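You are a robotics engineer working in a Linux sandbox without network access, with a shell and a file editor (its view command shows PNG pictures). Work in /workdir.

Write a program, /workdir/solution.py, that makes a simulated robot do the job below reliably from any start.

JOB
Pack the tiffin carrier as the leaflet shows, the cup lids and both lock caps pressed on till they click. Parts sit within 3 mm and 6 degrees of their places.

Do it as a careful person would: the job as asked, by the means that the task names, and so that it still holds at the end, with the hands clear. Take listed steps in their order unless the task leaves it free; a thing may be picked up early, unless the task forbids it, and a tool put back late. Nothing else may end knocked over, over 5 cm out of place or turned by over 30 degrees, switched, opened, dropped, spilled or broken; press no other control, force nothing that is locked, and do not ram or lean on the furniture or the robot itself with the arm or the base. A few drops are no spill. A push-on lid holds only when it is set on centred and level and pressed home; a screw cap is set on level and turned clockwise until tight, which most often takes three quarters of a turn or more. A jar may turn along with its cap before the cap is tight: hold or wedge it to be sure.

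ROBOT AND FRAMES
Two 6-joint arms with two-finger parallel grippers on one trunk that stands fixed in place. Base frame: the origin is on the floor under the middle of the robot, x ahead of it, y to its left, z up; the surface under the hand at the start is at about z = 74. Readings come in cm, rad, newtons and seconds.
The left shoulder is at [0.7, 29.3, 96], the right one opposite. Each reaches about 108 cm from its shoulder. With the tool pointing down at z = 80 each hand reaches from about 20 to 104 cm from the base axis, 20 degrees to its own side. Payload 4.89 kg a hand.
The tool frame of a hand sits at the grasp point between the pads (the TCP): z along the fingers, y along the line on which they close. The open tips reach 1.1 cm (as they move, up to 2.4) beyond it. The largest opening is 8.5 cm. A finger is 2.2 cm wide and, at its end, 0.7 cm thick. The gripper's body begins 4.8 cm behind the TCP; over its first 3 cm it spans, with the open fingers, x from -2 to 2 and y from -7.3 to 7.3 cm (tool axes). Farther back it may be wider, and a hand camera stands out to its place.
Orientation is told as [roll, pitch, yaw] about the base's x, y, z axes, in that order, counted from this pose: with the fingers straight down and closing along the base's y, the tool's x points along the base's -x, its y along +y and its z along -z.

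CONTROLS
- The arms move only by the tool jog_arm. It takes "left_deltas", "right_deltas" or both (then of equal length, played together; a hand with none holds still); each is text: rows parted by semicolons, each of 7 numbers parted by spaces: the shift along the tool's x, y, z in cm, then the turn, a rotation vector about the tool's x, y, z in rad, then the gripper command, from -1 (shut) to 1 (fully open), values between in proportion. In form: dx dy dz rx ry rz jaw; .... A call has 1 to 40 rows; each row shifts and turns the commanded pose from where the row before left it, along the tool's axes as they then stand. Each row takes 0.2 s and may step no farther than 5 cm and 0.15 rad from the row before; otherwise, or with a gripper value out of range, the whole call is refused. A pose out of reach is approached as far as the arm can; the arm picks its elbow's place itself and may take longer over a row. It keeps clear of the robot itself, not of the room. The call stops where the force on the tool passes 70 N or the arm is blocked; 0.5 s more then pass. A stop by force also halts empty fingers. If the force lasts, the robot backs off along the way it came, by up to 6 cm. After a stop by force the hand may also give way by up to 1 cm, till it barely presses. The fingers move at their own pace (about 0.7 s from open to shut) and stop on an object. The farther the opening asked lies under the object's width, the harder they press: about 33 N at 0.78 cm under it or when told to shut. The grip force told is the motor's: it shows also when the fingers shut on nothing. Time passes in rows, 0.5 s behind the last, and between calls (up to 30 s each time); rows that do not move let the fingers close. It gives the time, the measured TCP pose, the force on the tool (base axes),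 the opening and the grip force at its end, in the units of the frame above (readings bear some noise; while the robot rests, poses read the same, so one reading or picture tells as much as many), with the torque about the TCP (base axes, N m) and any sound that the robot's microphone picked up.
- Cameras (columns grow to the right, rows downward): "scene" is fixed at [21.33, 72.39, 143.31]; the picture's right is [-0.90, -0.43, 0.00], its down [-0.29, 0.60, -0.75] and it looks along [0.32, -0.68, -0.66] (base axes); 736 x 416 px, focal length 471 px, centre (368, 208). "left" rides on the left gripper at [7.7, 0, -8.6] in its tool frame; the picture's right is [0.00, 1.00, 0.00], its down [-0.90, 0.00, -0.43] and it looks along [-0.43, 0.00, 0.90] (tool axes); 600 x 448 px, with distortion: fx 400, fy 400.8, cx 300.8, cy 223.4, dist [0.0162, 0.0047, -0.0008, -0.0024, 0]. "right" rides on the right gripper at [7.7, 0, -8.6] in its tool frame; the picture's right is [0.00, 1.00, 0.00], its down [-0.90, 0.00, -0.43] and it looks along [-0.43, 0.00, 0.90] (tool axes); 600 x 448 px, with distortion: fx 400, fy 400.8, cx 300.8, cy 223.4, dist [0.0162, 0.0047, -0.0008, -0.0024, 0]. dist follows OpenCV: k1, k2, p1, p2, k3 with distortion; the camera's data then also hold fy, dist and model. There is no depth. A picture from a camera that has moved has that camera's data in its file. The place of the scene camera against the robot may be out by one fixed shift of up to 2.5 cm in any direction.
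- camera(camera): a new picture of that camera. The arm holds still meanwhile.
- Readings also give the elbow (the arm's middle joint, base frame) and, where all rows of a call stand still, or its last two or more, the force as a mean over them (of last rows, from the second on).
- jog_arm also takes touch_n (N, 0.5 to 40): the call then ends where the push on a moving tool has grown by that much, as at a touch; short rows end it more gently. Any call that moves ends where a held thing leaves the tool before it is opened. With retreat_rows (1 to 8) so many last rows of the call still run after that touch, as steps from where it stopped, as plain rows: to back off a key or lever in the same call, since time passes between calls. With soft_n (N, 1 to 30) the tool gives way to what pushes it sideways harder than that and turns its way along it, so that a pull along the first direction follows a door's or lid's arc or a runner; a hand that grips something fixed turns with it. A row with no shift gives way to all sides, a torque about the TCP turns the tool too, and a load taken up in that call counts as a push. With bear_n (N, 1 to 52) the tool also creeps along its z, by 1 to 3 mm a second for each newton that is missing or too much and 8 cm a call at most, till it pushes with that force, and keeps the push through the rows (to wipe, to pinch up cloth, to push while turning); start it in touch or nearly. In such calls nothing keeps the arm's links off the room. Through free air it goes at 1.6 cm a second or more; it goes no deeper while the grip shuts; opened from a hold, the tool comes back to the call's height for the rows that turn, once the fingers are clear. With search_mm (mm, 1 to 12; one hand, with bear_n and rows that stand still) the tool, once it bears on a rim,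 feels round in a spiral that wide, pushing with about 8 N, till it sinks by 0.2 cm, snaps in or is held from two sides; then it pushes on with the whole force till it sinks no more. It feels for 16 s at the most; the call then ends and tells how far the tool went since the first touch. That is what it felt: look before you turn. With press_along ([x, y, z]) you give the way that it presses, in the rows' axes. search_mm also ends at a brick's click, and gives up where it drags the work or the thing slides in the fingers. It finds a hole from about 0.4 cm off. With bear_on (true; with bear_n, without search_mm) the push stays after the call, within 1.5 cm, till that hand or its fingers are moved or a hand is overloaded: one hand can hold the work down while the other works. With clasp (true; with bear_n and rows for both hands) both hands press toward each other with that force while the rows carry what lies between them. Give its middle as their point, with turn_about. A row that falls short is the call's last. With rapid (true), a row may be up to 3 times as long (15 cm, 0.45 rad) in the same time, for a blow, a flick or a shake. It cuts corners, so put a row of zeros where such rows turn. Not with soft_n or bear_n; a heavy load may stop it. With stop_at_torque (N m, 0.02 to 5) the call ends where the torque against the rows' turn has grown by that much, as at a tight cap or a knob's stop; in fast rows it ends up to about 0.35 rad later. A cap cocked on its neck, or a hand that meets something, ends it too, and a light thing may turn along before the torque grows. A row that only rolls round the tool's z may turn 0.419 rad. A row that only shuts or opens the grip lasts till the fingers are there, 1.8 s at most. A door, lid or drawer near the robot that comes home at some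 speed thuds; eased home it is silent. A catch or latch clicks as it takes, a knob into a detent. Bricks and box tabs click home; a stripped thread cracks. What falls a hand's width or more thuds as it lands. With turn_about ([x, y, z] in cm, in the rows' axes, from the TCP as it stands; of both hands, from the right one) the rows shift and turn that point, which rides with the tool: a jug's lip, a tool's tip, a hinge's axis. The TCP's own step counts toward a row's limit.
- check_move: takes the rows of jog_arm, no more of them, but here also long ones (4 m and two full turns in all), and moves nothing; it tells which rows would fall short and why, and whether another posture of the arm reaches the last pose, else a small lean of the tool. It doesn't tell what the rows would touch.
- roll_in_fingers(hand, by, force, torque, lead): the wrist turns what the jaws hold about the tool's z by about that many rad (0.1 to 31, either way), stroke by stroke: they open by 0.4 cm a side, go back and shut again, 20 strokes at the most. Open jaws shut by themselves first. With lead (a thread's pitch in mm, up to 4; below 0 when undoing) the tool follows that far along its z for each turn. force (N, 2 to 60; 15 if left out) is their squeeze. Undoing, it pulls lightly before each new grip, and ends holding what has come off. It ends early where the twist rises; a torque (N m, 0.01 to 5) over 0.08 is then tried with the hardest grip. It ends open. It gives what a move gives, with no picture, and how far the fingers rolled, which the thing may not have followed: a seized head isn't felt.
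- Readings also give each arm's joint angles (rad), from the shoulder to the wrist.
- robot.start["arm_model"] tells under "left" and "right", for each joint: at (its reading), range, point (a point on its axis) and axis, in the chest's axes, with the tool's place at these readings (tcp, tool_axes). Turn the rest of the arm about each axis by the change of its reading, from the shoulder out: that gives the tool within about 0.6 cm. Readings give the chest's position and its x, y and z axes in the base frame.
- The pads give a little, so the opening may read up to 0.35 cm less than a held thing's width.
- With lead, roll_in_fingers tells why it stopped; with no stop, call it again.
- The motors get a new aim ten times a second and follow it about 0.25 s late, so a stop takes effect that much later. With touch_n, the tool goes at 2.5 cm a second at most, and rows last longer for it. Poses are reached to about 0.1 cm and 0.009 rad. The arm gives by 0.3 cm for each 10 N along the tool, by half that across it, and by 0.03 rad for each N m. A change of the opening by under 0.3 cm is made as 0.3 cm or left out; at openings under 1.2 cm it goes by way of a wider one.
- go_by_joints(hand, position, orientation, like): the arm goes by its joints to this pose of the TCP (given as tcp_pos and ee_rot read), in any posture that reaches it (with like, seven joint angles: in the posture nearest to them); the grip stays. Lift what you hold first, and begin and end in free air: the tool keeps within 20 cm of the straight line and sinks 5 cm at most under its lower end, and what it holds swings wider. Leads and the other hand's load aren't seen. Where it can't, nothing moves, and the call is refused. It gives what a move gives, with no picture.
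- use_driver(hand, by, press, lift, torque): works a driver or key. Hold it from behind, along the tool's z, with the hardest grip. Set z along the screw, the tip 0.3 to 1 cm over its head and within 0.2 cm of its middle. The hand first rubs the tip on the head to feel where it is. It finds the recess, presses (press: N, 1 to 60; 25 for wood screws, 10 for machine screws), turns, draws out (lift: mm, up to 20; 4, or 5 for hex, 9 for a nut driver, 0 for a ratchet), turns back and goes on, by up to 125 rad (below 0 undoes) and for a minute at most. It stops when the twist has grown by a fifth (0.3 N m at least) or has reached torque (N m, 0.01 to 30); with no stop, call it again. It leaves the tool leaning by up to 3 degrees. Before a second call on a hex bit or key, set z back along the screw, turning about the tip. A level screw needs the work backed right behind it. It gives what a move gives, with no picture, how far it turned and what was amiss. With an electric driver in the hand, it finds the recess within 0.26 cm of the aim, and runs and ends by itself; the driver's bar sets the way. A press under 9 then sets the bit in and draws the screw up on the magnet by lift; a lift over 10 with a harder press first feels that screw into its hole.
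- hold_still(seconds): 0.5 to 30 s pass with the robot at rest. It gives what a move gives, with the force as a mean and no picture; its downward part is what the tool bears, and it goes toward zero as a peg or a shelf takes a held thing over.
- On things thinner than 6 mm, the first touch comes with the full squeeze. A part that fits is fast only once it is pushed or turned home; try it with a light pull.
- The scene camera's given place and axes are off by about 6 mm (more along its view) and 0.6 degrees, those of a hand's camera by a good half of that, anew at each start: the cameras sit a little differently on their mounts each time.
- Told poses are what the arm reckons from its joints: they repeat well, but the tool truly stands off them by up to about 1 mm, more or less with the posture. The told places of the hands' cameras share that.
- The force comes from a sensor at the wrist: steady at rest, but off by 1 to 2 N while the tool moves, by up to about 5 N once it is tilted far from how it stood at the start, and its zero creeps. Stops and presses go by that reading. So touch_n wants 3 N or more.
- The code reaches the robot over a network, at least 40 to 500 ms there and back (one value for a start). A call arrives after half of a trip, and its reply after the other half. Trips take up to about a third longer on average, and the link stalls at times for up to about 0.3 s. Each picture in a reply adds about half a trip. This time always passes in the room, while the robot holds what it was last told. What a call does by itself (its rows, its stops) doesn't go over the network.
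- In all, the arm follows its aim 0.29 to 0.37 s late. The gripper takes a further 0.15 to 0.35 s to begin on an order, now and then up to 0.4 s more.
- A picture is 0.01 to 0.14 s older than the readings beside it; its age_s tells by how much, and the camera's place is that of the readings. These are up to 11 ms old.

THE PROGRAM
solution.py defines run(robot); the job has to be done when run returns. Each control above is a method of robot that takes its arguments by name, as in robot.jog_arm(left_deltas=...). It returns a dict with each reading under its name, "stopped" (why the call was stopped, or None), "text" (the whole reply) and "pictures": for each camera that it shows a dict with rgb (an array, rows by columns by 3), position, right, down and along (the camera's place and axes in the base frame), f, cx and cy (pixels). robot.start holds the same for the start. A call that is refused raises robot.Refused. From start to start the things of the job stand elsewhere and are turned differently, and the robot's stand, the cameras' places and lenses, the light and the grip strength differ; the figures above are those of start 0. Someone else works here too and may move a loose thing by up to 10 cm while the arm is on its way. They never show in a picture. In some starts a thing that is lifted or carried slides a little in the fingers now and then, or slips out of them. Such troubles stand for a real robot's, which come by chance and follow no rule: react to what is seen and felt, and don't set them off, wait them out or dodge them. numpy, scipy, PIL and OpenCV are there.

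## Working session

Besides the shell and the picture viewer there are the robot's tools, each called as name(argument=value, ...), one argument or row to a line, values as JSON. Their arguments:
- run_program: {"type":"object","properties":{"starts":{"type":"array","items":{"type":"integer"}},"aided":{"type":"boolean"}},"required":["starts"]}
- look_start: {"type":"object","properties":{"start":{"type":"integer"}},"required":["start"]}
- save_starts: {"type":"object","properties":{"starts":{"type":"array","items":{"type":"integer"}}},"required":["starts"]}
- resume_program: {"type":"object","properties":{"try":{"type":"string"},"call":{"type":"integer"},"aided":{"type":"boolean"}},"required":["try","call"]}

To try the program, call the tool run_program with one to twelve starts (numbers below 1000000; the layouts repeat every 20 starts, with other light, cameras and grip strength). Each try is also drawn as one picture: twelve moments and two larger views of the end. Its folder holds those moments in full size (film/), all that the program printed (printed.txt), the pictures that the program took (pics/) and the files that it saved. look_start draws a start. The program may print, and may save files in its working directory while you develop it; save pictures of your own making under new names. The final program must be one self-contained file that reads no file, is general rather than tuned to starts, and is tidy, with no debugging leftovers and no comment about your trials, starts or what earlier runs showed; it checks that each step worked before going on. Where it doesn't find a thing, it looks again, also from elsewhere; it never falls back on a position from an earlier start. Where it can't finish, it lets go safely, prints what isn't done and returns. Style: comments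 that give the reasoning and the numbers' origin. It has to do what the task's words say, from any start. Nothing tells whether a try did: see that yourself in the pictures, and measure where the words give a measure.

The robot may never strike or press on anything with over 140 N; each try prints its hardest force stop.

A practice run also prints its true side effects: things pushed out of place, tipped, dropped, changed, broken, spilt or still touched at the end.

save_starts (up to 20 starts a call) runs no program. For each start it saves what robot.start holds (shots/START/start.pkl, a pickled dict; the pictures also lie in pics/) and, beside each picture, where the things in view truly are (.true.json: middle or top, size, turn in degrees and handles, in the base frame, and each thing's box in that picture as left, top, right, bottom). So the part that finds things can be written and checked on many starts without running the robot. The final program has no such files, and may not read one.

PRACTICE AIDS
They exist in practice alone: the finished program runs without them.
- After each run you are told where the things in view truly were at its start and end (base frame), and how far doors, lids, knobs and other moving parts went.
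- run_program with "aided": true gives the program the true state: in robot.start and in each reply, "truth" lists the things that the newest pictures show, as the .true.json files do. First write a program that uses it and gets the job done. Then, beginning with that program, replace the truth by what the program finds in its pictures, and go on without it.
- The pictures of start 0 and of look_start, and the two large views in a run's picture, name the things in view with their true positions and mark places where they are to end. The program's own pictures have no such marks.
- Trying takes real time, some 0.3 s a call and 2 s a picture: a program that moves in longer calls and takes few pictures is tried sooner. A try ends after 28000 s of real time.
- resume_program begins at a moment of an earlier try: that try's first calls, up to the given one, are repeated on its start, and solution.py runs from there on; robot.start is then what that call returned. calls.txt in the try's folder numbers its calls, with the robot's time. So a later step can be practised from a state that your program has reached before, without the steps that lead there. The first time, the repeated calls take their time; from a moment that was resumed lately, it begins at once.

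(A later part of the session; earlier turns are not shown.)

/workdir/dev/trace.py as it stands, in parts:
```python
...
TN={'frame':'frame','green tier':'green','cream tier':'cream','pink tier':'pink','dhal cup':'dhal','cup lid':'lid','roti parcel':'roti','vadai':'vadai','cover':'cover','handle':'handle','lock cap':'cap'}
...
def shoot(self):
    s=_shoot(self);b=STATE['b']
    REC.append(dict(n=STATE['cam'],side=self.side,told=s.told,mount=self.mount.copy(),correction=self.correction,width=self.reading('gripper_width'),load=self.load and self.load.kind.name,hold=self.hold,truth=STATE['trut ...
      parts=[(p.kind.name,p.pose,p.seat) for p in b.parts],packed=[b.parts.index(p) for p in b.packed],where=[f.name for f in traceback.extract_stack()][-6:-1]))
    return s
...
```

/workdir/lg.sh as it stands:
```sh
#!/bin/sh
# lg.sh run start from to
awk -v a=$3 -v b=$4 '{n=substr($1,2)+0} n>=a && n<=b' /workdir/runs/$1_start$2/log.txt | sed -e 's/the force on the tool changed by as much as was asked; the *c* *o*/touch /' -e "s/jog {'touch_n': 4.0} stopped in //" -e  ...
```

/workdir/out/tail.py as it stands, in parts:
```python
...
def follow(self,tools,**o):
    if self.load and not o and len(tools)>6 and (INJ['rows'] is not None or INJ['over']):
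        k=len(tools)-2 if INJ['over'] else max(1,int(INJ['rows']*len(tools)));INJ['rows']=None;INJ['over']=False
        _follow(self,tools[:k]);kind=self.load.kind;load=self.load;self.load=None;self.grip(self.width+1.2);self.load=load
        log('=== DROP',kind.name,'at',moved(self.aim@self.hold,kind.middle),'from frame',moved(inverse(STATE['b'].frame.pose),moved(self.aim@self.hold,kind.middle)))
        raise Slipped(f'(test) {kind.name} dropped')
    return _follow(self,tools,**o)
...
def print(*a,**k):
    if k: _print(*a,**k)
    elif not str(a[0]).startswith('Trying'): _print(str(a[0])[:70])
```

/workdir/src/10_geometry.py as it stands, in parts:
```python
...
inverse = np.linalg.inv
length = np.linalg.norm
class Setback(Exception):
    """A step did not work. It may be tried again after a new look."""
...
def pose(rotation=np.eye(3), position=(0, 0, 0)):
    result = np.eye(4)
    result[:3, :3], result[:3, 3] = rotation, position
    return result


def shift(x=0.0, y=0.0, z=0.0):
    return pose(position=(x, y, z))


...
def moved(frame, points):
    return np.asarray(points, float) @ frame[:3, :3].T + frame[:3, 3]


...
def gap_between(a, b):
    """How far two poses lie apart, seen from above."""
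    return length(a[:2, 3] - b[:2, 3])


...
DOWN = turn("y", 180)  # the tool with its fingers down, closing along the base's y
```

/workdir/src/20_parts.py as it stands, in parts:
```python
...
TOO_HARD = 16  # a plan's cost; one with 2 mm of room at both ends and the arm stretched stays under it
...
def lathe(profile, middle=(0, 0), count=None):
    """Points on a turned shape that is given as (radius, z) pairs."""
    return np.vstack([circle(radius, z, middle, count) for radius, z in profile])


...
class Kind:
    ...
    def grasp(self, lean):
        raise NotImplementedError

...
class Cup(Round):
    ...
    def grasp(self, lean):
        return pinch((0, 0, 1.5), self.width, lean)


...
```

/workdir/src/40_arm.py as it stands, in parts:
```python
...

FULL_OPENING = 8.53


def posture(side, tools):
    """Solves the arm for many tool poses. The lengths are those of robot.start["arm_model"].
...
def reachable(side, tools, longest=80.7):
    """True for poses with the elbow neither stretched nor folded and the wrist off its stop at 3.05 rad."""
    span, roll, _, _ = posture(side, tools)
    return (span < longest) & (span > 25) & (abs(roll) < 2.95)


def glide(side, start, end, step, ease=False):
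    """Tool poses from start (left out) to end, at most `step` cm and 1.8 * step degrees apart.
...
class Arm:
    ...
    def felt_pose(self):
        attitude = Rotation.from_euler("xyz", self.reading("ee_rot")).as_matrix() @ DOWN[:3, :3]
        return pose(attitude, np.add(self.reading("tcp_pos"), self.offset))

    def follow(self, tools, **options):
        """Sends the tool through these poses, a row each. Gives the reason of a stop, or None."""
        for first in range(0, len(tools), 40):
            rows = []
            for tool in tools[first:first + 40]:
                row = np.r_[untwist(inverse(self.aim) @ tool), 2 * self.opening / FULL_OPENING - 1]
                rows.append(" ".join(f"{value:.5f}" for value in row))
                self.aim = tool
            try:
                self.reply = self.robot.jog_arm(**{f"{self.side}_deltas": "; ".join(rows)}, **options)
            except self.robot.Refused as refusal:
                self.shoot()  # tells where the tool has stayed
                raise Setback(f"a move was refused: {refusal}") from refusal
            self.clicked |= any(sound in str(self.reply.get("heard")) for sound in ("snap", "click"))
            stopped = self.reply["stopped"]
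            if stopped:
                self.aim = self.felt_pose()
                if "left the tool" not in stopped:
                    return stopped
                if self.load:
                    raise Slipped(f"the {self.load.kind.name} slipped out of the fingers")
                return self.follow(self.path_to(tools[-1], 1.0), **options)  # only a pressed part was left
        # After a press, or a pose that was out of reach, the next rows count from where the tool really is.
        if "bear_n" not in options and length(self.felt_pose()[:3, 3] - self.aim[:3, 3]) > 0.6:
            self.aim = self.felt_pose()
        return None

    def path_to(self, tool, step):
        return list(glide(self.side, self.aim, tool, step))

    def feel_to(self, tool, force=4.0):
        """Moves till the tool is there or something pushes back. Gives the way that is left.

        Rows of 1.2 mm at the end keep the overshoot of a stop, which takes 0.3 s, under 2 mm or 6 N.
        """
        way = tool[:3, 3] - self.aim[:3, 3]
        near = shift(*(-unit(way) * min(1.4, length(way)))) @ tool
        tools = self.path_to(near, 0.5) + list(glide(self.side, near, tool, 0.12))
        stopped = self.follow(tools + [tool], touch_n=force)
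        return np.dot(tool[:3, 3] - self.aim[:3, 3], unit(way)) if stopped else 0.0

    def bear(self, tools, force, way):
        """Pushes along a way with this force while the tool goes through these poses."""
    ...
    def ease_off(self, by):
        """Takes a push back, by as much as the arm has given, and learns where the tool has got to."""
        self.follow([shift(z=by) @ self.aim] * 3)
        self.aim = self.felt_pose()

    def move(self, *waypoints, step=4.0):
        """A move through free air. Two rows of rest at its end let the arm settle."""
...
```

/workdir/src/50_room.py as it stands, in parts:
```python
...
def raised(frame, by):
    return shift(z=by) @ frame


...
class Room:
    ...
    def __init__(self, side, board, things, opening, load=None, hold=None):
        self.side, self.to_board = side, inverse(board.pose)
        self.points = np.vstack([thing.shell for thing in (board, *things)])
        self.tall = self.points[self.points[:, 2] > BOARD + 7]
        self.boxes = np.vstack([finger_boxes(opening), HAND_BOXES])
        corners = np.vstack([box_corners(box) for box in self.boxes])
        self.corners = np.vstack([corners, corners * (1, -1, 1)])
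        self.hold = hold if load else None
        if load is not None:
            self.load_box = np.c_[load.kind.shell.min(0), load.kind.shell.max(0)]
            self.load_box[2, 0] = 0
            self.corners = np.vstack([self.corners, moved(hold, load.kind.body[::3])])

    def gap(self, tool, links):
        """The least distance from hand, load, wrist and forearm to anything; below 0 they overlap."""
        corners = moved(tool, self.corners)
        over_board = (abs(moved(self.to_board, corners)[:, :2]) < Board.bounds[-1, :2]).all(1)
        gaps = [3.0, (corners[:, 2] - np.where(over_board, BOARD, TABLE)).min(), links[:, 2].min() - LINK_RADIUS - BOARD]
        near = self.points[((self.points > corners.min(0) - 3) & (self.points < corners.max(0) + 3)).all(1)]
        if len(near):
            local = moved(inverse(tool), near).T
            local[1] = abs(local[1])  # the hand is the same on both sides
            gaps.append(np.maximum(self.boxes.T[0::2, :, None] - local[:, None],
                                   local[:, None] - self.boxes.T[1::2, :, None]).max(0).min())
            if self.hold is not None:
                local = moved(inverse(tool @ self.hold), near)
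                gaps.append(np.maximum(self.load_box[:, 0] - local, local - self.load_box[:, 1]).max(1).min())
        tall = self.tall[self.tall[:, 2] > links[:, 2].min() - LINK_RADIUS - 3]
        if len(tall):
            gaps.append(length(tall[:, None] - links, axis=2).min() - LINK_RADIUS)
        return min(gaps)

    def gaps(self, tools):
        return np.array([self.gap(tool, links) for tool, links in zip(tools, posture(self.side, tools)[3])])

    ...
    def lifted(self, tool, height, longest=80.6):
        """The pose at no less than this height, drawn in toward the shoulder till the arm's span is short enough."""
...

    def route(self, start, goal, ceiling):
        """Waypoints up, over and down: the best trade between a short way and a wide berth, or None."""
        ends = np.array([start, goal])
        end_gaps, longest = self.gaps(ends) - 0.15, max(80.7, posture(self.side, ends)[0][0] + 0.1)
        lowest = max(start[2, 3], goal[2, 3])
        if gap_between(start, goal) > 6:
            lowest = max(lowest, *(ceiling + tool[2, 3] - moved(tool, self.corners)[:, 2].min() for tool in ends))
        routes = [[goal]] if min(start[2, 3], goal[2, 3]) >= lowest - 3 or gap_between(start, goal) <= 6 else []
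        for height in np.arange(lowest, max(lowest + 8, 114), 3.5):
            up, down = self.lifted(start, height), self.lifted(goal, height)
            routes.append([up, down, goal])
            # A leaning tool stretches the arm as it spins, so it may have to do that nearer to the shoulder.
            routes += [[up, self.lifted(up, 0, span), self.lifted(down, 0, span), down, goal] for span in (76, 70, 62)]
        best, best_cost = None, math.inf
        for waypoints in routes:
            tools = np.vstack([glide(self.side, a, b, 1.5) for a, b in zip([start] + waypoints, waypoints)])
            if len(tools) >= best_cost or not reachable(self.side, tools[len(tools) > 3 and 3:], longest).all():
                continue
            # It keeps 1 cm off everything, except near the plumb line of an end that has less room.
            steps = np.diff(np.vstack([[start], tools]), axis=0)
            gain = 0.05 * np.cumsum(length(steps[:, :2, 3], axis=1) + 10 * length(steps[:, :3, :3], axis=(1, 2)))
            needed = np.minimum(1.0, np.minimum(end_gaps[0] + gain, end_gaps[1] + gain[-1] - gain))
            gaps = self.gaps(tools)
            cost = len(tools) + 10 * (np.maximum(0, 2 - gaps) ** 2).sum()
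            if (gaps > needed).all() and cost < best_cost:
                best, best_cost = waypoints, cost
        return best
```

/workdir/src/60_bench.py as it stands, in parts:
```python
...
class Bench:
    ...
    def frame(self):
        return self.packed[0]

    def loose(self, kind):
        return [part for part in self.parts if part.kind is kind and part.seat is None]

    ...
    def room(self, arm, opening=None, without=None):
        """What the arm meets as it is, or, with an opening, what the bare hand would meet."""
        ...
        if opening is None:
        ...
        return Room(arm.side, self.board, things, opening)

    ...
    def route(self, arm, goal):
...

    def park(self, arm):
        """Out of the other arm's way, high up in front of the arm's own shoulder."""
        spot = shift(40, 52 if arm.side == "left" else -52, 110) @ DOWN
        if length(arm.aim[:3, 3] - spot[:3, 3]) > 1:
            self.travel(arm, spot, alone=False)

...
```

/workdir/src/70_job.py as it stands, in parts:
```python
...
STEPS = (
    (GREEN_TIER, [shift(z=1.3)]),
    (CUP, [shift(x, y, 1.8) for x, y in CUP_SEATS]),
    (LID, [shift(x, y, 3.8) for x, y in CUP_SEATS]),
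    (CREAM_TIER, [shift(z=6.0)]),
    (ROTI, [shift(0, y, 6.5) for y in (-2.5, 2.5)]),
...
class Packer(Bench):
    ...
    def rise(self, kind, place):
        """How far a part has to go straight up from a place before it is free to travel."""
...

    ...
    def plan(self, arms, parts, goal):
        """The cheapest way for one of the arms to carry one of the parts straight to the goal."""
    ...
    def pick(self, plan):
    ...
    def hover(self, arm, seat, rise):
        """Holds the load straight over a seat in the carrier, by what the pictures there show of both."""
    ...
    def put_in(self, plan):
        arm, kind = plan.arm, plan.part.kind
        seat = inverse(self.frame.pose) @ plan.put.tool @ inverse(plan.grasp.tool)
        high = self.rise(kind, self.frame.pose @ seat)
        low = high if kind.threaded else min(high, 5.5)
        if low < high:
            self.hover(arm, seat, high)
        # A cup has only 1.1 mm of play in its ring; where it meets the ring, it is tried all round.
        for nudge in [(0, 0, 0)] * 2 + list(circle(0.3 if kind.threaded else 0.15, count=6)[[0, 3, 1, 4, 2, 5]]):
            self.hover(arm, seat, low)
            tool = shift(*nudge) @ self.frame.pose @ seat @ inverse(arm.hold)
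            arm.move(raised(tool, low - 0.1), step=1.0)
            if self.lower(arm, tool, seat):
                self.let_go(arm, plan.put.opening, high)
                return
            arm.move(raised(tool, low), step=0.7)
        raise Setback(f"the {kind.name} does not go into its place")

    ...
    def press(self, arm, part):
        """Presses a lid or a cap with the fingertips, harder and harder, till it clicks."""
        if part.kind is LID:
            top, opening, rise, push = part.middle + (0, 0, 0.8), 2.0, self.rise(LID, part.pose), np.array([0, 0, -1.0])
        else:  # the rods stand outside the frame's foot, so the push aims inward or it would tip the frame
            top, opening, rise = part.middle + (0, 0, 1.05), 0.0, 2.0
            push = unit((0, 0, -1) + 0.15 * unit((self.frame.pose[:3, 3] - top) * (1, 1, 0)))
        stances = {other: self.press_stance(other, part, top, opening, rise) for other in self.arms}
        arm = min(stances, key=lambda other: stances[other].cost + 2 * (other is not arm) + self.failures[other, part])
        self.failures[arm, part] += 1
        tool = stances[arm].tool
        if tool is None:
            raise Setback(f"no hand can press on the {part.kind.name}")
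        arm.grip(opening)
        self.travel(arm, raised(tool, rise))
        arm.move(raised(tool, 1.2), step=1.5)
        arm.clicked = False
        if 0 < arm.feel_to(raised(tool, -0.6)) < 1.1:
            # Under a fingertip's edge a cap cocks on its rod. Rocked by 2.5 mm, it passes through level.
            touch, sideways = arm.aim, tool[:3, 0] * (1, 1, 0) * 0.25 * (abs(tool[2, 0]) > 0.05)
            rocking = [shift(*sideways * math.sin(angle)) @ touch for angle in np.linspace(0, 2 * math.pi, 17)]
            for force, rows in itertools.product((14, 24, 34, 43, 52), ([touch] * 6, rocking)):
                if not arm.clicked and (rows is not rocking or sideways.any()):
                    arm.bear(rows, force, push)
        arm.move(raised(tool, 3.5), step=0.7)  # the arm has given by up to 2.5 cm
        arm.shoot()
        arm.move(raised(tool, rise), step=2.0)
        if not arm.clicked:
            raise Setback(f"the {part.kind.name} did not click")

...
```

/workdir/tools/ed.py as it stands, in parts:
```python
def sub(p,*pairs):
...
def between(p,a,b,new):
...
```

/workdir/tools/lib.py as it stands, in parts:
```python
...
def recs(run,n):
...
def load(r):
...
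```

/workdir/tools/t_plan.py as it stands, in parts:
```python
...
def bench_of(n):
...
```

```bash
cd /workdir; cat > tools/mv.py <<'E'
import pickle,glob,numpy as np,os
for f in sorted(glob.glob('/workdir/runs/0*/rec.pkl')):
    d=f[:-8]
    if '023' in d[-14:] : continue
    R=pickle.load(open(f,'rb'))['rec'];last={};out=[]
    for r in R:
        for t in r['truth']:
            if 'frame' in t['name'] or 'handle' in t['name'] or 'tier' in t['name'] or 'cover' in t['name']:
                c=np.array(t['centre']);k=t['name']
                if k in last and np.linalg.norm(c[:2]-last[k][0][:2])>1.5 and (('frame' in k) or (abs(c[2]-last[k][0][2])<1.2 and c[2]<79 and not any(q['load'] and q['load'].split()[0] in k for q in R if last[k][1]-12<=q['n']<=r['n']+3))): out.append((k,last[k][1],r['n'],round(float(np.linalg.norm(c[:2]-last[k][0][:2])),1),len(r['packed'])))
                last[k]=(c,r['n'])
    if out: print(os.path.basename(d),out)
print(len(glob.glob('/workdir/runs/0*/rec.pkl')))
E
python tools/mv.py; ./lg.sh 032 205 86 150 170
```

```text
013_start13 [('tiffin frame', 51, 53, 5.9, 1)]
018_start13 [('green tiffin tier', 60, 63, 3.1, 1)]
019_start0 [('cream tiffin tier', 201, 204, 5.4, 6)]
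019_start4 [('green tiffin tier', 59, 62, 5.0, 1)]
020_start2 [('tiffin cover', 496, 506, 17.3, 14)]
020_start3 [('cream tiffin tier', 121, 129, 7.3, 3)]
020_start4 [('tiffin frame', 53, 55, 6.4, 1)]
024_start3 [('cream tiffin tier', 122, 130, 5.4, 3)]
030_start11 [('tiffin frame', 51, 54, 5.9, 1)]
032_start200 [('tiffin frame', 51, 53, 7.8, 1), ('pink tiffin tier', 523, 534, 5.7, 9)]
032_start203 [('tiffin cover', 601, 612, 9.9, 14)]
032_start205 [('tiffin frame', 135, 141, 1.9, 2), ('green tiffin tier', 135, 141, 1.9, 2)]
72
[90 236s] picked w 4.96 gf 17.6
[92 242s] jog {} None thud, thud tcp [62.63, 8.47, 97.4] F [-0.5, 0.5, -0.2] w 6.24
[92 242s] === DROP dhal cup at [62.57 8.58 95.35] from frame [5.18 7.35 20.5]
[99 256s] measure dhal cup None
[103 266s] measure dhal cup None
[103 266s] search dhal cup
[107 274s] ! carry the dhal cup was not where it was expected
[107 274s] ! attempt the dhal cup was not where it was expected
[107 274s] ATTEMPT dhal cup [0. -3.29 1.8]
[107 274s] find_carrier
[112 292s] carrier sc 0.91 n 384 d [-0.03 -0.02 0.16] -0.1 err[0.01 0.06 0.06] tilt 0/0 dyaw 0.3
[116 303s] measure dhal cup [48.11 43.49 76.31] sc 0.79 tilt 24 err[-0.09 -0.01 0.01] tilt 24/25
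[116 303s] carry right cost 5.3 g0.0 pick 2.9/6.40 put 2.4/6.40 lean 24,0 to [73.3 3.63 76.81]
[123 320s] picked w 4.91 gf 17.6
[125 321s] hold [0. -0.01 -0.01][0.1 0. 0.2] sc 0.72 was err[-0.18 0.03 0.05] tilt 24/25 now err[-0.18 0.02 0.06] tilt 24/25
[125 321s] carrier sc 0.00 n 0 d [0. 0. 0.] 0.0 err[0.01 0.06 0.06] tilt 0/0 dyaw 0.3
[127 323s] hold [0. -0. -0.01][0.1 0. 0.1] sc 0.72 was err[-0.18 0.02 0.05] tilt 24/25 now err[-0.19 0.02 0.05] tilt 24/25
[127 323s] carrier sc 0.00 n 0 d [0. 0. 0.] 0.0 err[0.01 0.06 0.06] tilt 0/0 dyaw 0.3
[129 324s] hold [0. -0. -0.][0. 0. 0.1] sc 0.73 was err[-0.19 0.02 0.05] tilt 24/25 now err[-0.19 0.02 0.05] tilt 24/25
[129 324s] carrier sc 0.00 n 0 d [0. 0. 0.] 0.0 err[0.01 0.06 0.06] tilt 0/0 dyaw 0.3
[131 326s] hold [0. 0. -0.][0. 0. 0.1] sc 0.72 was err[-0.19 0.02 0.05] tilt 24/25 now err[-0.2 0.02 0.05] tilt 24/25
[131 326s] carrier sc 0.00 n 0 d [0. 0. 0.] 0.0 err[0.01 0.06 0.06] tilt 0/0 dyaw 0.3
[133 328s] hold [0. -0. -0.][0. 0. 0.1] sc 0.71 was err[-0.2 0.02 0.05] tilt 24/25 now err[-0.2 0.02 0.05] tilt 24/25
[133 328s] carrier sc 0.00 n 0 d [0. 0. 0.] 0.0 err[0.01 0.06 0.06] tilt 0/0 dyaw 0.3
[135 330s] hold [0. 0. -0.][0.1 0. 0.1] sc 0.71 was err[-0.2 0.02 0.05] tilt 24/25 now err[-0.2 0.02 0.05] tilt 24/25
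[135 330s] carrier sc 0.00 n 0 d [0. 0. 0.] 0.0 err[0.01 0.06 0.06] tilt 0/0 dyaw 0.3
[138 346s] row 17 (right: touch tcp [73.36, 3.59, 81.15] F [-0.2, -0.2, 0.6] w 4.91
[138 346s] left 1.08
[141 351s] hold [-0. -0.01 0.04][-0. 0. -0.] sc 0.82 was err[-0.17 0.03 0.14] tilt 0/0 now err[-0.16 0.03 0.09] tilt 0/0
[141 351s] carrier sc 0.10 n 129 d [0. 0. 0.] 0.0 err[-1.89 0.36 0.06] tilt 0/0 dyaw 20.3
[141 351s] unload
[141 351s] put_down
[144 361s] hold [-0. 0. -0.01][-0. -0. -0.] sc 0.70 was err[-0.16 0.03 0.12] tilt 24/24 now err[-0.16 0.04 0.13] tilt 24/24
[148 367s] jog {} None thud, thud, thud tcp [46.11, 41.21, 94.52] F [1.2, -1.7, -0.9] w 6.39
[150 369s] ! carry the carrier is not seen under the hand
[150 369s] ! attempt the carrier is not seen under the hand
[150 369s] ATTEMPT dhal cup [0. -3.29 1.8]
[150 369s] find_carrier
[150 369s] ! find_carrier the right hand finds no free way
[150 369s] ! attempt the right hand finds no free way
[150 369s] ATTEMPT dhal cup [0. -3.29 1.8]
[150 369s] find_carrier
[150 369s] ! find_carrier the right hand finds no free way
[150 369s] ! attempt the right hand finds no free way
[150 369s] ATTEMPT dhal cup [0. -3.29 1.8]
[150 369s] find_carrier
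[150 369s] ! find_carrier the right hand finds no free way
[150 369s] ! attempt the right hand finds no free way
[150 369s] ATTEMPT dhal cup [0. -3.29 1.8]
[150 369s] find_carrier
[150 369s] ! find_carrier the right hand finds no free way
[150 369s] ! attempt the right hand finds no free way
[150 369s] ATTEMPT dhal cup [0. -3.29 1.8]
[150 369s] find_carrier
[150 369s] ! find_carrier the right hand finds no free way
[150 369s] ! attempt the right hand finds no free way
[150 369s] ATTEMPT dhal cup [0. -3.29 1.8]
[150 369s] find_carrier
[150 369s] ! find_carrier the right hand finds no free way
[150 369s] ! attempt the right hand finds no free way
[150 369s] ATTEMPT dhal cup [0. -3.29 1.8]
[150 369s] find_carrier
[150 369s] ! find_carrier the right hand finds no free way
[150 369s] ! attempt the right hand finds no free way
[150 369s] ATTEMPT dhal cup [0. -3.29 1.8]
[150 369s] find_carrier
[150 369s] ! find_carrier the right hand finds no free way
[150 369s] ! attempt the right hand finds no free way
[150 369s] ATTEMPT dhal cup [0. -3.29 1.8]
[150 369s] find_carrier
[150 369s] ! find_carrier the right hand finds no free way
[150 369s] ! attempt the right hand finds no free way
[150 369s] ATTEMPT dhal cup [0. -3.29 1.8]
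[150 369s] find_carrier
[150 369s] ! find_carrier the right hand finds no free way
[150 369s] ! attempt the right hand finds no free way
[150 369s] ATTEMPT dhal cup [0. -3.29 1.8]
[150 369s] find_carrier
[150 369s] ! find_carrier the right hand finds no free way
[150 369s] ! attempt the right hand finds no free way
[150 369s] ATTEMPT dhal cup [0. -3.29 1.8]
[150 369s] find_carrier
[150 369s] ! find_carrier the right hand finds no free way
[150 369s] ! attempt the right hand finds no free way
[150 369s] ATTEMPT dhal cup [0. -3.29 1.8]
[150 369s] find_carrier
[150 369s] ! find_carrier the right hand finds no free way
[150 369s] ! attempt the right hand finds no free way
[150 369s] ATTEMPT dhal cup [0. -3.29 1.8]
[150 369s] find_carrier
[150 369s] ! find_carrier the right hand finds no free way
[150 369s] ! attempt the right hand finds no free way
[150 369s] real 521
```

```bash
cd /workdir; export OMP_NUM_THREADS=1 OPENBLAS_NUM_THREADS=1; ./lg.sh 032 201 126 312 150 | grep -vE "carrier sc|find_carrier|ATTEMPT|search"; echo; ./lg.sh 032 203 600 645 150 | grep -vE "carrier sc|find_carrier|ATTEMPT|search"; echo; ./lg.sh 032 206 190 204 150 | head -16; python tools/ov.py 032:201:307:a 032:203:632:a 032:203:636:a 032:206:198:a 032:202:100:a 032:204:243:a
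```

```text
[126 372s] jog {} None thud tcp [57.64, 38.97, 97.48] F [-0.4, 0.2, -0.4] w 6.19
[126 372s] === DROP dhal cup at [57.65 38.89 95.43] from frame [43.35 11.62 20.5]
[133 385s] measure dhal cup None
[137 394s] measure dhal cup None
[141 403s] ! carry the dhal cup was not where it was expected
[141 403s] ! attempt the dhal cup was not where it was expected
[149 426s] measure dhal cup None
[153 436s] measure dhal cup None
[208 567s] ! attempt the dhal cup was not where it was expected
[216 602s] measure dhal cup [52.69 26.56 79.] sc 0.62 tilt 61 err[-19.91 31.06 0.7] tilt 61/0
[216 602s] carry right cost 5.6 g1.0 pick 0.7/6.40 put 3.8/6.40 lean 49,12 to [66.11 -4.53 76.87]
[219 608s] ! pick the dhal cup is no longer under the hand
[219 608s] ! carry the dhal cup is no longer under the hand
[219 608s] ! attempt the dhal cup is no longer under the hand
[228 638s] measure dhal cup None
[232 647s] measure dhal cup None
[287 778s] ! attempt the dhal cup was not where it was expected
[295 810s] measure dhal cup None
[299 819s] measure dhal cup None
[303 828s] ! attempt the dhal cup was not where it was expected
[307 839s] measure dhal cup [72.66 -4.62 78.36] sc 0.86 tilt 0 err[0.06 -0.12 0.06] tilt 0/0
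[307 839s] sits False [-0.08 -6.56 0.02]
[307 839s] plan_relay
[307 839s] ! plan_relay no hand can bring the dhal cup to its place
[307 839s] ! attempt no hand can bring the dhal cup to its place
[311 875s] measure dhal cup [72.66 -4.61 78.38] sc 0.89 tilt 0 err[0.06 -0.11 0.08] tilt 0/0
[311 875s] sits False [-0.08 -6.55 0.02]
[311 875s] plan_relay
[311 875s] ! plan_relay no hand can bring the dhal cup to its place
[311 875s] ! attempt no hand can bring the dhal cup to its place

[605 1565s] picked w 2.37 gf 42.8
[607 1572s] jog {} None thud tcp [83.32, -23.28, 102.69] F [1.9, 0.0, -0.4] w 3.55
[607 1572s] === DROP cover at [83.41 -23.27 100.62] from frame [-2.76 10.42 25.45]
[614 1585s] measure cover None
[618 1594s] measure cover None
[622 1602s] ! carry the cover was not where it was expected
[622 1602s] ! attempt the cover was not where it was expected
[630 1619s] measure cover [84.03 -35.34 78.38] sc 0.97 tilt 0 err[0.03 0.06 1.78] tilt 0/180
[630 1619s] carry right cost 0.1 g0.0 pick 0.0/4.59 put 0.0/4.59 lean 0,0 to [82.78 -12.39 90.52]
[636 1638s] holds False asked 0.00 0.0 33.2
[639 1644s] ! pick the fingers did not get hold of the cover
[639 1644s] ! carry the fingers did not get hold of the cover
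[639 1644s] ! attempt the fingers did not get hold of the cover

[191 534s] jog {} None thud tcp [76.76, 5.38, 96.02] F [0.2, 0.3, 0.4] w 7.06
[191 534s] === DROP cup lid at [76.48 5.32 94.62] from frame [-0.04 3.22 19.6]
[198 553s] measure cup lid [76.13 4.84 79.9] sc 0.83 tilt 13 err[0.03 0.04 -0.2] tilt 13/15
[198 553s] ! carry (test) cup lid dropped
[198 553s] ! attempt (test) cup lid dropped
[198 553s] ATTEMPT cup lid [0. 3.29 3.8]
[203 573s] measure cup lid [76.12 4.84 79.86] sc 0.81 tilt 14 err[0.02 0.04 -0.24] tilt 14/15
[203 573s] carrier sc 0.86 n 188 d [-0. -0.02 0.02] -0.0 err[0.1 -0.02 0.09] tilt 0/0 dyaw -0.3
[203 573s] sits False [-0.49 0.29 0.22]
[203 573s] plan_relay
[203 573s] ! plan_relay no hand can bring the cup lid to its place
[203 573s] ! attempt no hand can bring the cup lid to its place
[203 573s] ATTEMPT cup lid [0. 3.29 3.8]
```

View /workdir/out/m1.png

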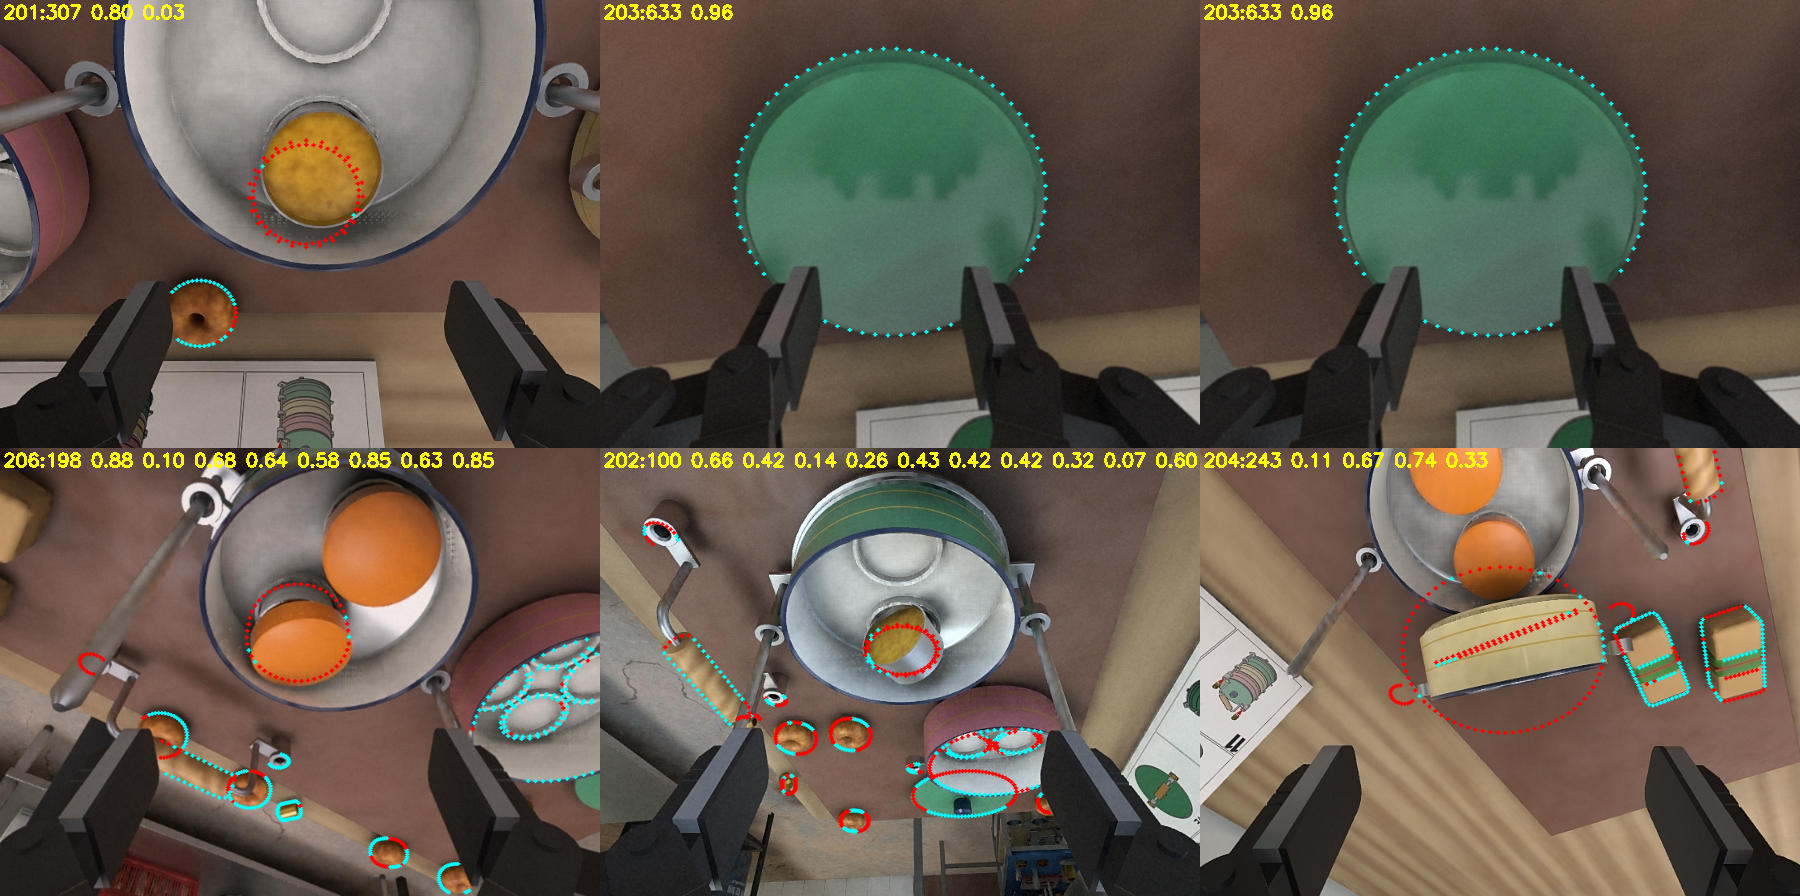

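```bash
cd /workdir; cat tools/ed.py; cat tools/t19.py; cat tools/t_plan.py | head -60; grep -rhn "short" runs/00*/printed.txt | head -5 | cut -c1-300
```

```text
def sub(p,*pairs):
    p='/workdir/src/'+[f for f in __import__('os').listdir('/workdir/src') if f.startswith(str(p))][0]
    s=open(p).read()
    for a,b in pairs:
        assert s.count(a)==1,(p,a,s.count(a))
        s=s.replace(a,b)
    open(p,'w').write(s)
def between(p,a,b,new):
    p='/workdir/src/'+[f for f in __import__('os').listdir('/workdir/src') if f.startswith(str(p))][0]
    s=open(p).read();i=s.index(a);j=s.index(b,i);open(p,'w').write(s[:i]+new+s[j:])
exec(open('/workdir/tools/t_plan.py').read().split("if __name__")[0])
for n in [int(a) for a in sys.argv[1:]]:
  for kind,way in ((LID,2),(LID,1),(ROTI,2),(HANDLE,1),(CAP,1)):
    b=bench_of(n);t0=time.time()
    for k,seats in STEPS:
        if k is kind: break
        for seat in seats:
            if b.loose(k): p=b.loose(k)[0];p.pose=b.frame.pose@seat;p.seat=seat;b.packed.append(p)
    part=b.loose(kind)[0];goal=b.frame.pose@seats[0]
    spots=list(itertools.islice(b.free_places(part,way),400));part.pose=spots[(37*n)%len(spots)];o=f'{n} {kind.name} {way} at {part.pose[:2,3]}:'
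    for i in range(4):
        t1=time.time();p=b.plan(b.arms,[part],goal)
        if p.cost<=TOO_HARD: o+=f' direct {p.arm.side[0]}{p.cost:.1f}';break
        try: r=b.plan_relay(part,goal)
        except Setback: o+=' FAIL';break
        part.pose=r.put.tool@inverse(r.grasp.tool);o+=f' relay {r.arm.side[0]}{r.cost:.1f}->way{kind.rest_of(part.pose)[0]} lean {angle_between(r.pick.tool[:3,2],(0,0,-1)):.0f},{angle_between(r.put.tool[:3,2],(0,0,-1)):.0f} ({time.time()-t1:.0f}s)'
        if kind is ROTI: part.pose=kind.resting(0,(*part.middle[:2],75),kind.rest_of(part.pose)[1])
    print(o,flush=True)
exec(open('/workdir/tools/lib.py').read())
import json
def bench_of(n):
    f=f'/workdir/out/map_{n}.pkl';b=Packer(FakeRobot(n));K={k.name:k for k in KINDS}
    if not os.path.exists(f):
        arms,shots=survey_of(n);b.map_out(shots,(*TIERS, FRAME, COVER, LID, CUP, ROTI, VADAI, HANDLE, CAP))
        pickle.dump((b.board.pose,b.leaflet[0].pose,[(p.kind.name,p.pose) for p in b.parts]),open(f,'wb'))
    bp,lp,ps=pickle.load(open(f,'rb'));b.board.pose=bp;b.leaflet=[Part(Leaflet(),lp)];b.parts=[]
    for k,P in ps:
        k=K[k]
        if tilt_of(P)<8 or k is CAP: P=k.levelled(P);P[2,3]=75 if (abs(moved(inverse(bp),P[:3,3])[:2])<(17,44)).all() else 74
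        b.parts.append(Part(k,P))
    b.packed=b.loose(FRAME);b.frame.seat=np.eye(4);return b
if __name__=='__main__':
  for n in [int(a) for a in sys.argv[1:]]:
    b=bench_of(n);t0=time.time();o=[]
    for kind,seats in STEPS:
        for seat in seats:
            if not b.loose(kind): o.append(TN[kind.name]+':none');continue
            goal=b.goal(kind,seat) if kind is not LID else b.frame.pose@seat
            p=b.plan(b.arms,b.loose(kind),goal);s=''
            if p.cost>TOO_HARD:
                try:
                    r=b.plan_relay(p.part,goal);p.part.pose=r.put.tool@inverse(r.grasp.tool);s=f'RELAY({p.cost:.0f};{r.arm.side[0]}{r.cost:.1f})';p=b.plan(b.arms,[p.part],goal)
                except Setback: s='FAIL'
            b.carrier_seen_by=p.arm;p.part.pose=goal;p.part.seat=seat
            if kind in(LID,CAP):
                top=p.part.middle+(0,0,.8 if kind is LID else 1.05);st=[b.press_stance(a,p.part,top,2. if kind is LID else 0,b.rise(kind,goal) if kind is LID else 2) for a in b.arms];st=min(st,key=lambda s:s.cost);s+=f'[{st.cost:.1f}/{angle_between(st.tool[:3,2],(0,0,-1)) if st.tool is not None else -1:.0f}]'
            b.packed.append(p.part);o.append(f'{TN[kind.name]}:{p.arm.side[0]}{p.cost:.1f}{s}')
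    print(n,b.frame.pose[:2,3],round(yaw_of(b.frame.pose)),' '.join(o),f'{time.time()-t0:.0f}s',flush=True)
```

```bash
cd /workdir; export OMP_NUM_THREADS=1 OPENBLAS_NUM_THREADS=1; cat > /tmp/a.py <<'E'
exec(open('/workdir/tools/lib.py').read())
r=recs('032',205)[-1];s=load(r);b=s.bench;arm=s.arm;print(r['n'],s.tool[:3,3],arm.side)
T=s.tool.copy();T[:3,3]=(46.11,41.21,94.52);arm.aim=T
print([np.round(x,2) for x in posture('right',T[None])[:3]], b.room(arm).gaps(T[None]))
spot=shift(40,-52,110)@DOWN
print(b.route(arm,spot))
for h in (95,100,105,110):
    u=b.room(arm).lifted(T,h);tools=np.vstack([glide('right',T,u,1.5),glide('right',u,spot,1.5)]);sp,ro,_,_=posture('right',tools);print(h,u[:3,3],sp.max(),sp.min(),abs(ro).max(),sp[:6])
E
python /tmp/a.py; grep -n "" runs/032_start205/printed.txt | head -3 | cut -c1-200
```

```text
144 [46.   41.21 94.54] right
[array([79.47]), array([0.96]), array([1.07])] [3.]
[array([[ -0.91,  -0.06,   0.41,  43.7 ],
       [ -0.06,   1.  ,   0.02,  36.83],
       [ -0.41,  -0.01,  -0.91, 110.  ],
       [  0.  ,   0.  ,   0.  ,   1.  ]]), array([[ -1.,   0.,   0.,  40.],
       [  0.,   1.,   0., -52.],
       [ -0.,   0.,  -1., 110.],
       [  0.,   0.,   0.,   1.]]), array([[ -1.,   0.,   0.,  40.],
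       [  0.,   1.,   0., -52.],
       [ -0.,   0.,  -1., 110.],
       [  0.,   0.,   0.,   1.]])]
95 [46.11 41.21 95.  ] 79.58596590857724 40.43587104663226 0.9604444212609514 [79.59 78.35 77.12 75.9  74.68 73.48]
100 [ 45.63  40.33 100.  ] 79.96009085022807 41.28858290324478 0.9604444212609514 [79.56 79.67 79.8  79.96 78.74 77.52]
105 [ 44.66  38.58 105.  ] 79.72236617811473 42.013416194320115 0.9604444212609514 [79.42 79.4  79.39 79.41 79.45 79.52]
110 [ 43.7   36.83 110.  ] 79.84795056416975 42.70269363957848 0.9604444212609514 [79.37 79.29 79.25 79.22 79.23 79.27]
1:Giving up: the dhal cup could not be packed. Not packed: dhal cup, dha
2:Not parked: the right hand finds no free way.
```

```bash
cd /workdir; export OMP_NUM_THREADS=1 OPENBLAS_NUM_THREADS=1; python - <<'E'
exec(open('tools/ed.py').read())
sub(40,
('''    """True for poses with the elbow neither stretched nor folded and the wrist off its stop at 3.05 rad."""
    span, roll, _, _ = posture(side, tools)
    return (span < longest) & (span > 25) & (abs(roll) < 2.95)''',
'''    """True for poses with the elbow neither stretched nor folded, the wrist off its stop at 3.05 rad
    and the hand clear of where the other one is parked."""
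    span, roll, _, _ = posture(side, tools)
    across = tools[:, 1, 3] * (-1 if side == "left" else 1)
    return (span < longest) & (span > 25) & (abs(roll) < 2.95) & (across < PARKED_Y - 24)'''),
('FULL_OPENING = 8.53\n','FULL_OPENING = 8.53\nPARKED_Y = 58\nFELL_SHORT = "it fell short"\n'),
('''        # After a press, or a pose that was out of reach, the next rows count from where the tool really is.
        if "bear_n" not in options and length(self.felt_pose()[:3, 3] - self.aim[:3, 3]) > 0.6:
            self.aim = self.felt_pose()
        return None''',
'''            # The arm goes as far as it can without a word. The next rows count from where the tool really is.
            if "bear_n" not in options and length(self.felt_pose()[:3, 3] - self.aim[:3, 3]) > 0.6:
                self.aim = self.felt_pose()
                return FELL_SHORT
        return None'''),
('''        stopped = self.follow(tools + [tool], touch_n=force)
''','''        stopped = self.follow(tools + [tool], touch_n=force)
        if stopped == FELL_SHORT:
            raise Setback(f"the {self.side} arm was stopped: {stopped}")
'''),
('''        self.follow([shift(z=by) @ self.aim] * 3)
''','''        free = shift(z=by) @ self.aim
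        self.follow(self.path_to(free, 0.7) + [free] * 2)
'''))
sub(60,('shift(40, 52 if arm.side == "left" else -52, 110)','shift(40, PARKED_Y * (1 if arm.side == "left" else -1), 110)'))
sub(70,
('''        arm.move(raised(tool, 3.5), step=0.7)  # the arm has given by up to 2.5 cm
        arm.shoot()
''','''        arm.ease_off(3.5)  # the arm has given by up to 2.5 cm
        arm.shoot()
'''),
('''        if low < high:
            self.hover(arm, seat, high)
''',''))
sub(50,
('''            self.load_box[2, 0] = 0
''','''            self.load_box[2, 0], self.load_radius = 0, load.kind.radius
'''),
('''                gaps.append(np.maximum(self.load_box[:, 0] - local, local - self.load_box[:, 1]).max(1).min())
''','''                gaps.append(np.c_[self.load_box[:, 0] - local, local - self.load_box[:, 1],
                                  length(local[:, :2], axis=1) - self.load_radius].max(1).min())
'''))
between(50,'    def route(self, start, goal, ceiling):','            # It keeps 1 cm off everything','''    def routes(self, start, goal, clear):
        """Lists of waypoints up, over and down. Between far places the tool keeps above a clear height."""
        lowest = max(start[2, 3], goal[2, 3], clear)
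        if not clear or min(start[2, 3], goal[2, 3]) >= lowest - 3:
            yield [goal]
        for height in np.arange(lowest, max(lowest + 8, 114), 3.5):
            up, down = self.lifted(start, height), self.lifted(goal, height)
            yield [up, down, goal]
            for span in (76, 70, 62):  # a leaning tool stretches the arm as it spins, so it may do that nearer in
                yield [up, self.lifted(up, 0, span), self.lifted(down, 0, span), down, goal]
        if clear and self.hold is not None:  # a load keeps low till it is near, and may go in between the rods
            for height, aside in itertools.product((clear, clear + 2.5), lathe([(9, 0), (14, 0), (19, 0)], count=12)):
                near = shift(*aside) @ goal
                yield [self.lifted(tool, height) for tool in (start, raised(near, -30), near, goal)] + [goal]

    def route(self, start, goal, ceiling):
        """The best trade between a short way, a wide berth and a short fall for a load that slips, or None."""
        ends = np.array([start, goal])
        end_gaps, longest = self.gaps(ends) - 0.15, max(80.7, posture(self.side, ends)[0][0] + 0.1)
        clear = max(ceiling + tool[2, 3] - moved(tool, self.corners)[:, 2].min() for tool in ends)
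        options, best, best_cost = [], None, math.inf
        for waypoints in self.routes(start, goal, clear if gap_between(start, goal) > 6 else 0):
            tools = np.vstack([glide(self.side, a, b, 1.5) for a, b in zip([start] + waypoints, waypoints)])
            falls = np.maximum(0, tools[:, 2, 3] - clear) * (self.hold is not None)
            options.append((len(tools) + falls.sum() / 6, waypoints, tools))
        for cost, waypoints, tools in sorted(options, key=lambda option: option[0]):
            if cost >= best_cost or not reachable(self.side, tools[len(tools) > 3 and 3:], longest).all():
                continue
''')
sub(50,('cost = len(tools) + 10 * (np.maximum(0, 2 - gaps) ** 2).sum()','cost += 10 * (np.maximum(0, 2 - gaps) ** 2).sum()'))
E
cat > tools/t_route.py <<'E'
exec(open('/workdir/tools/t_plan.py').read().split("if __name__")[0])
for n in [int(a) for a in sys.argv[1:]]:
    b=bench_of(n);o=[];T=0
    for kind,seats in STEPS:
        for seat in seats:
            if not b.loose(kind): continue
            goal=b.frame.pose@seat;p=b.plan(b.arms,b.loose(kind),goal)
            if p.cost<=TOO_HARD:
                a=p.arm;a.load,a.hold,a.opening=p.part,inverse(p.grasp.tool),p.grasp.width;a.aim=raised(p.pick.tool,5)
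                high=b.rise(kind,p.put.tool@a.hold);low=high if kind.threaded else min(high,5.5);t0=time.time()
                R=b.route(a,raised(p.put.tool,low));T=max(T,time.time()-t0)
                if R is None: o.append(TN[kind.name]+':NONE')
                else:
                    tools=np.vstack([glide(a.side,x,y,1.5) for x,y in zip([a.aim]+R,R)]);z=np.array([moved(t@a.hold,kind.body)[:,2].min()-75 for t in tools])
                    o.append(f'{TN[kind.name]}:{len(tools)}/{z.mean():.0f}/{z.max():.0f}/{b.room(a).gaps(tools[3:]).min():.1f}')
                a.load=None
            b.carrier_seen_by=p.arm;p.part.pose=goal;p.part.seat=seat;b.packed.append(p.part)
    print(n,' '.join(o),f'{T:.1f}s',flush=True)
E
python tools/t_route.py 1 2 3 4 5 8 & python tools/t_route.py 9 11 13 16 17 19; wait
```

```text
1 green:43/20/23/0.3 dhal:32/14/16/0.7 dhal:37/9/9/0.7 lid:47/11/12/0.7 cream:85/21/23/0.3 roti:55/15/16/1.1 roti:28/14/16/1.1 pink:49/21/23/0.3 vadai:32/18/21/1.1 vadai:27/17/21/1.1 vadai:46/12/17/1.1 vadai:27/17/21/1.1 cover:41/14/21/1.4 handle:22/17/21/1.4 cap:53/12/23/1.3 cap:89/11/23/1.1 2.9s
9 green:40/18/20/0.3 dhal:52/9/9/0.7 dhal:53/15/16/0.7 lid:56/9/9/0.7 lid:60/11/12/0.7 cream:26/19/23/0.3 roti:45/15/16/1.1 roti:49/11/12/1.1 pink:30/19/23/0.3 vadai:56/12/17/1.1 vadai:36/18/21/1.1 vadai:74/11/17/1.1 vadai:75/11/17/1.1 cover:39/15/21/1.4 handle:56/12/21/1.4 cap:68/23/26/1.1 cap:65/11/23/1.3 7.0s
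2 green:51/19/21/0.3 dhal:52/11/12/0.1 dhal:35/14/16/0.1 lid:48/11/12/0.7 lid:41/9/10/1.8 cream:27/19/23/0.3 roti:42/10/12/1.1 roti:47/15/16/1.1 pink:30/19/23/0.3 vadai:28/18/21/1.1 vadai:47/12/17/1.1 vadai:37/13/17/1.1 vadai:32/18/21/1.1 cover:39/15/21/1.4 handle:62/14/21/1.4 cap:92/11/23/1.4 5.3s
11 green:84/19/20/0.3 dhal:40/9/9/0.7 dhal:36/9/9/0.7 lid:30/14/17/0.7 lid:37/9/9/0.7 cream:49/21/23/0.3 roti:41/15/16/1.1 roti:31/14/16/1.1 pink:49/21/23/0.3 vadai:33/18/21/1.1 vadai:26/17/21/1.1 vadai:39/18/21/1.1 vadai:40/18/21/1.1 cover:47/14/21/1.4 handle:22/17/21/1.4 3.1s
3 green:38/18/20/0.3 dhal:47/9/9/0.7 lid:49/11/12/0.7 lid:36/9/9/0.1 cream:29/19/23/0.3 roti:53/10/12/1.1 roti:32/14/16/1.1 pink:27/19/23/0.3 vadai:37/18/21/1.1 vadai:34/18/21/1.1 vadai:34/18/21/1.1 vadai:43/12/17/1.1 cover:36/15/21/1.4 handle:59/12/21/1.4 cap:55/12/23/1.3 cap:51/11/23/1.1 4.1s
13 green:57/19/20/0.3 dhal:42/11/12/0.7 dhal:42/9/9/0.7 lid:43/11/12/0.7 lid:46/9/10/0.7 cream:49/21/23/0.3 roti:29/14/16/1.1 roti:30/14/16/1.1 pink:49/21/23/0.3 vadai:25/17/21/1.1 vadai:62/11/17/1.1 vadai:57/12/17/1.1 vadai:74/11/17/1.1 cover:41/14/21/1.4 handle:22/17/21/1.4 cap:58/12/23/1.3 cap:64/15/23/1.3 4.5s
4 green:39/18/20/0.3 dhal:49/9/9/0.7 dhal:57/15/16/0.7 lid:50/9/9/0.7 cream:29/19/23/0.3 roti:46/15/16/1.1 roti:49/15/16/1.1 pink:28/19/23/0.3 vadai:32/18/21/1.1 vadai:41/18/21/1.1 vadai:71/11/17/1.1 vadai:78/11/17/1.1 cover:39/15/21/1.4 handle:53/14/21/1.4 cap:72/13/23/1.1 cap:77/11/23/1.3 5.4s
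16 green:48/19/21/0.3 dhal:56/15/16/0.1 dhal:30/9/9/0.7 lid:54/15/16/0.1 cream:49/21/23/0.3 roti:55/15/16/1.1 roti:27/14/16/1.1 pink:49/21/23/0.3 vadai:33/18/21/1.1 vadai:32/18/21/1.1 vadai:32/18/21/1.1 cover:42/14/21/1.4 handle:23/18/21/1.4 cap:56/13/23/1.1 2.7s
17 green:44/20/23/0.3 dhal:38/11/12/0.7 dhal:35/9/9/0.7 lid:51/11/12/0.7 lid:28/9/9/0.7 cream:49/21/23/0.3 roti:31/14/16/1.1 roti:27/14/16/1.1 pink:49/21/23/0.3 vadai:33/18/21/1.1 vadai:37/18/21/1.1 vadai:34/18/21/1.1 cover:41/14/21/1.4 handle:25/16/21/1.4 cap:53/12/23/1.3 cap:72/21/23/1.3 4.1s
5 green:92/20/20/0.3 dhal:40/11/12/0.7 dhal:46/15/17/0.1 lid:41/9/9/0.7 lid:29/9/9/0.7 cream:49/21/23/0.3 roti:31/14/16/1.1 roti:26/14/16/1.1 pink:49/21/23/0.3 vadai:40/18/21/1.1 vadai:26/17/21/1.1 vadai:34/18/21/1.1 vadai:36/18/21/1.1 cover:42/14/21/1.4 handle:22/17/21/1.4 cap:56/12/23/1.3 3.0s
8 green:53/21/23/0.3 dhal:39/11/12/0.1 dhal:46/9/9/0.7 lid:52/15/16/0.7 lid:39/9/10/1.7 cream:49/21/23/0.3 roti:59/15/16/1.1 roti:25/14/16/1.1 pink:49/21/23/0.3 vadai:31/18/21/1.1 vadai:37/18/21/1.1 vadai:32/18/21/1.1 vadai:74/11/17/1.1 cover:42/14/21/1.4 handle:25/16/21/1.4 cap:57/12/23/1.3 cap:87/11/23/1.1 3.3s
19 green:93/20/20/0.3 dhal:41/9/9/0.7 dhal:22/9/10/0.7 lid:36/11/12/0.7 lid:53/9/10/0.7 cream:48/21/23/0.3 roti:53/12/12/1.1 roti:82/10/12/1.1 pink:49/21/23/0.3 vadai:37/18/21/1.1 vadai:54/11/17/1.1 vadai:42/19/21/1.1 vadai:34/18/21/1.1 cover:41/14/21/1.4 handle:22/17/21/1.4 cap:68/11/23/1.3 3.5s
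```

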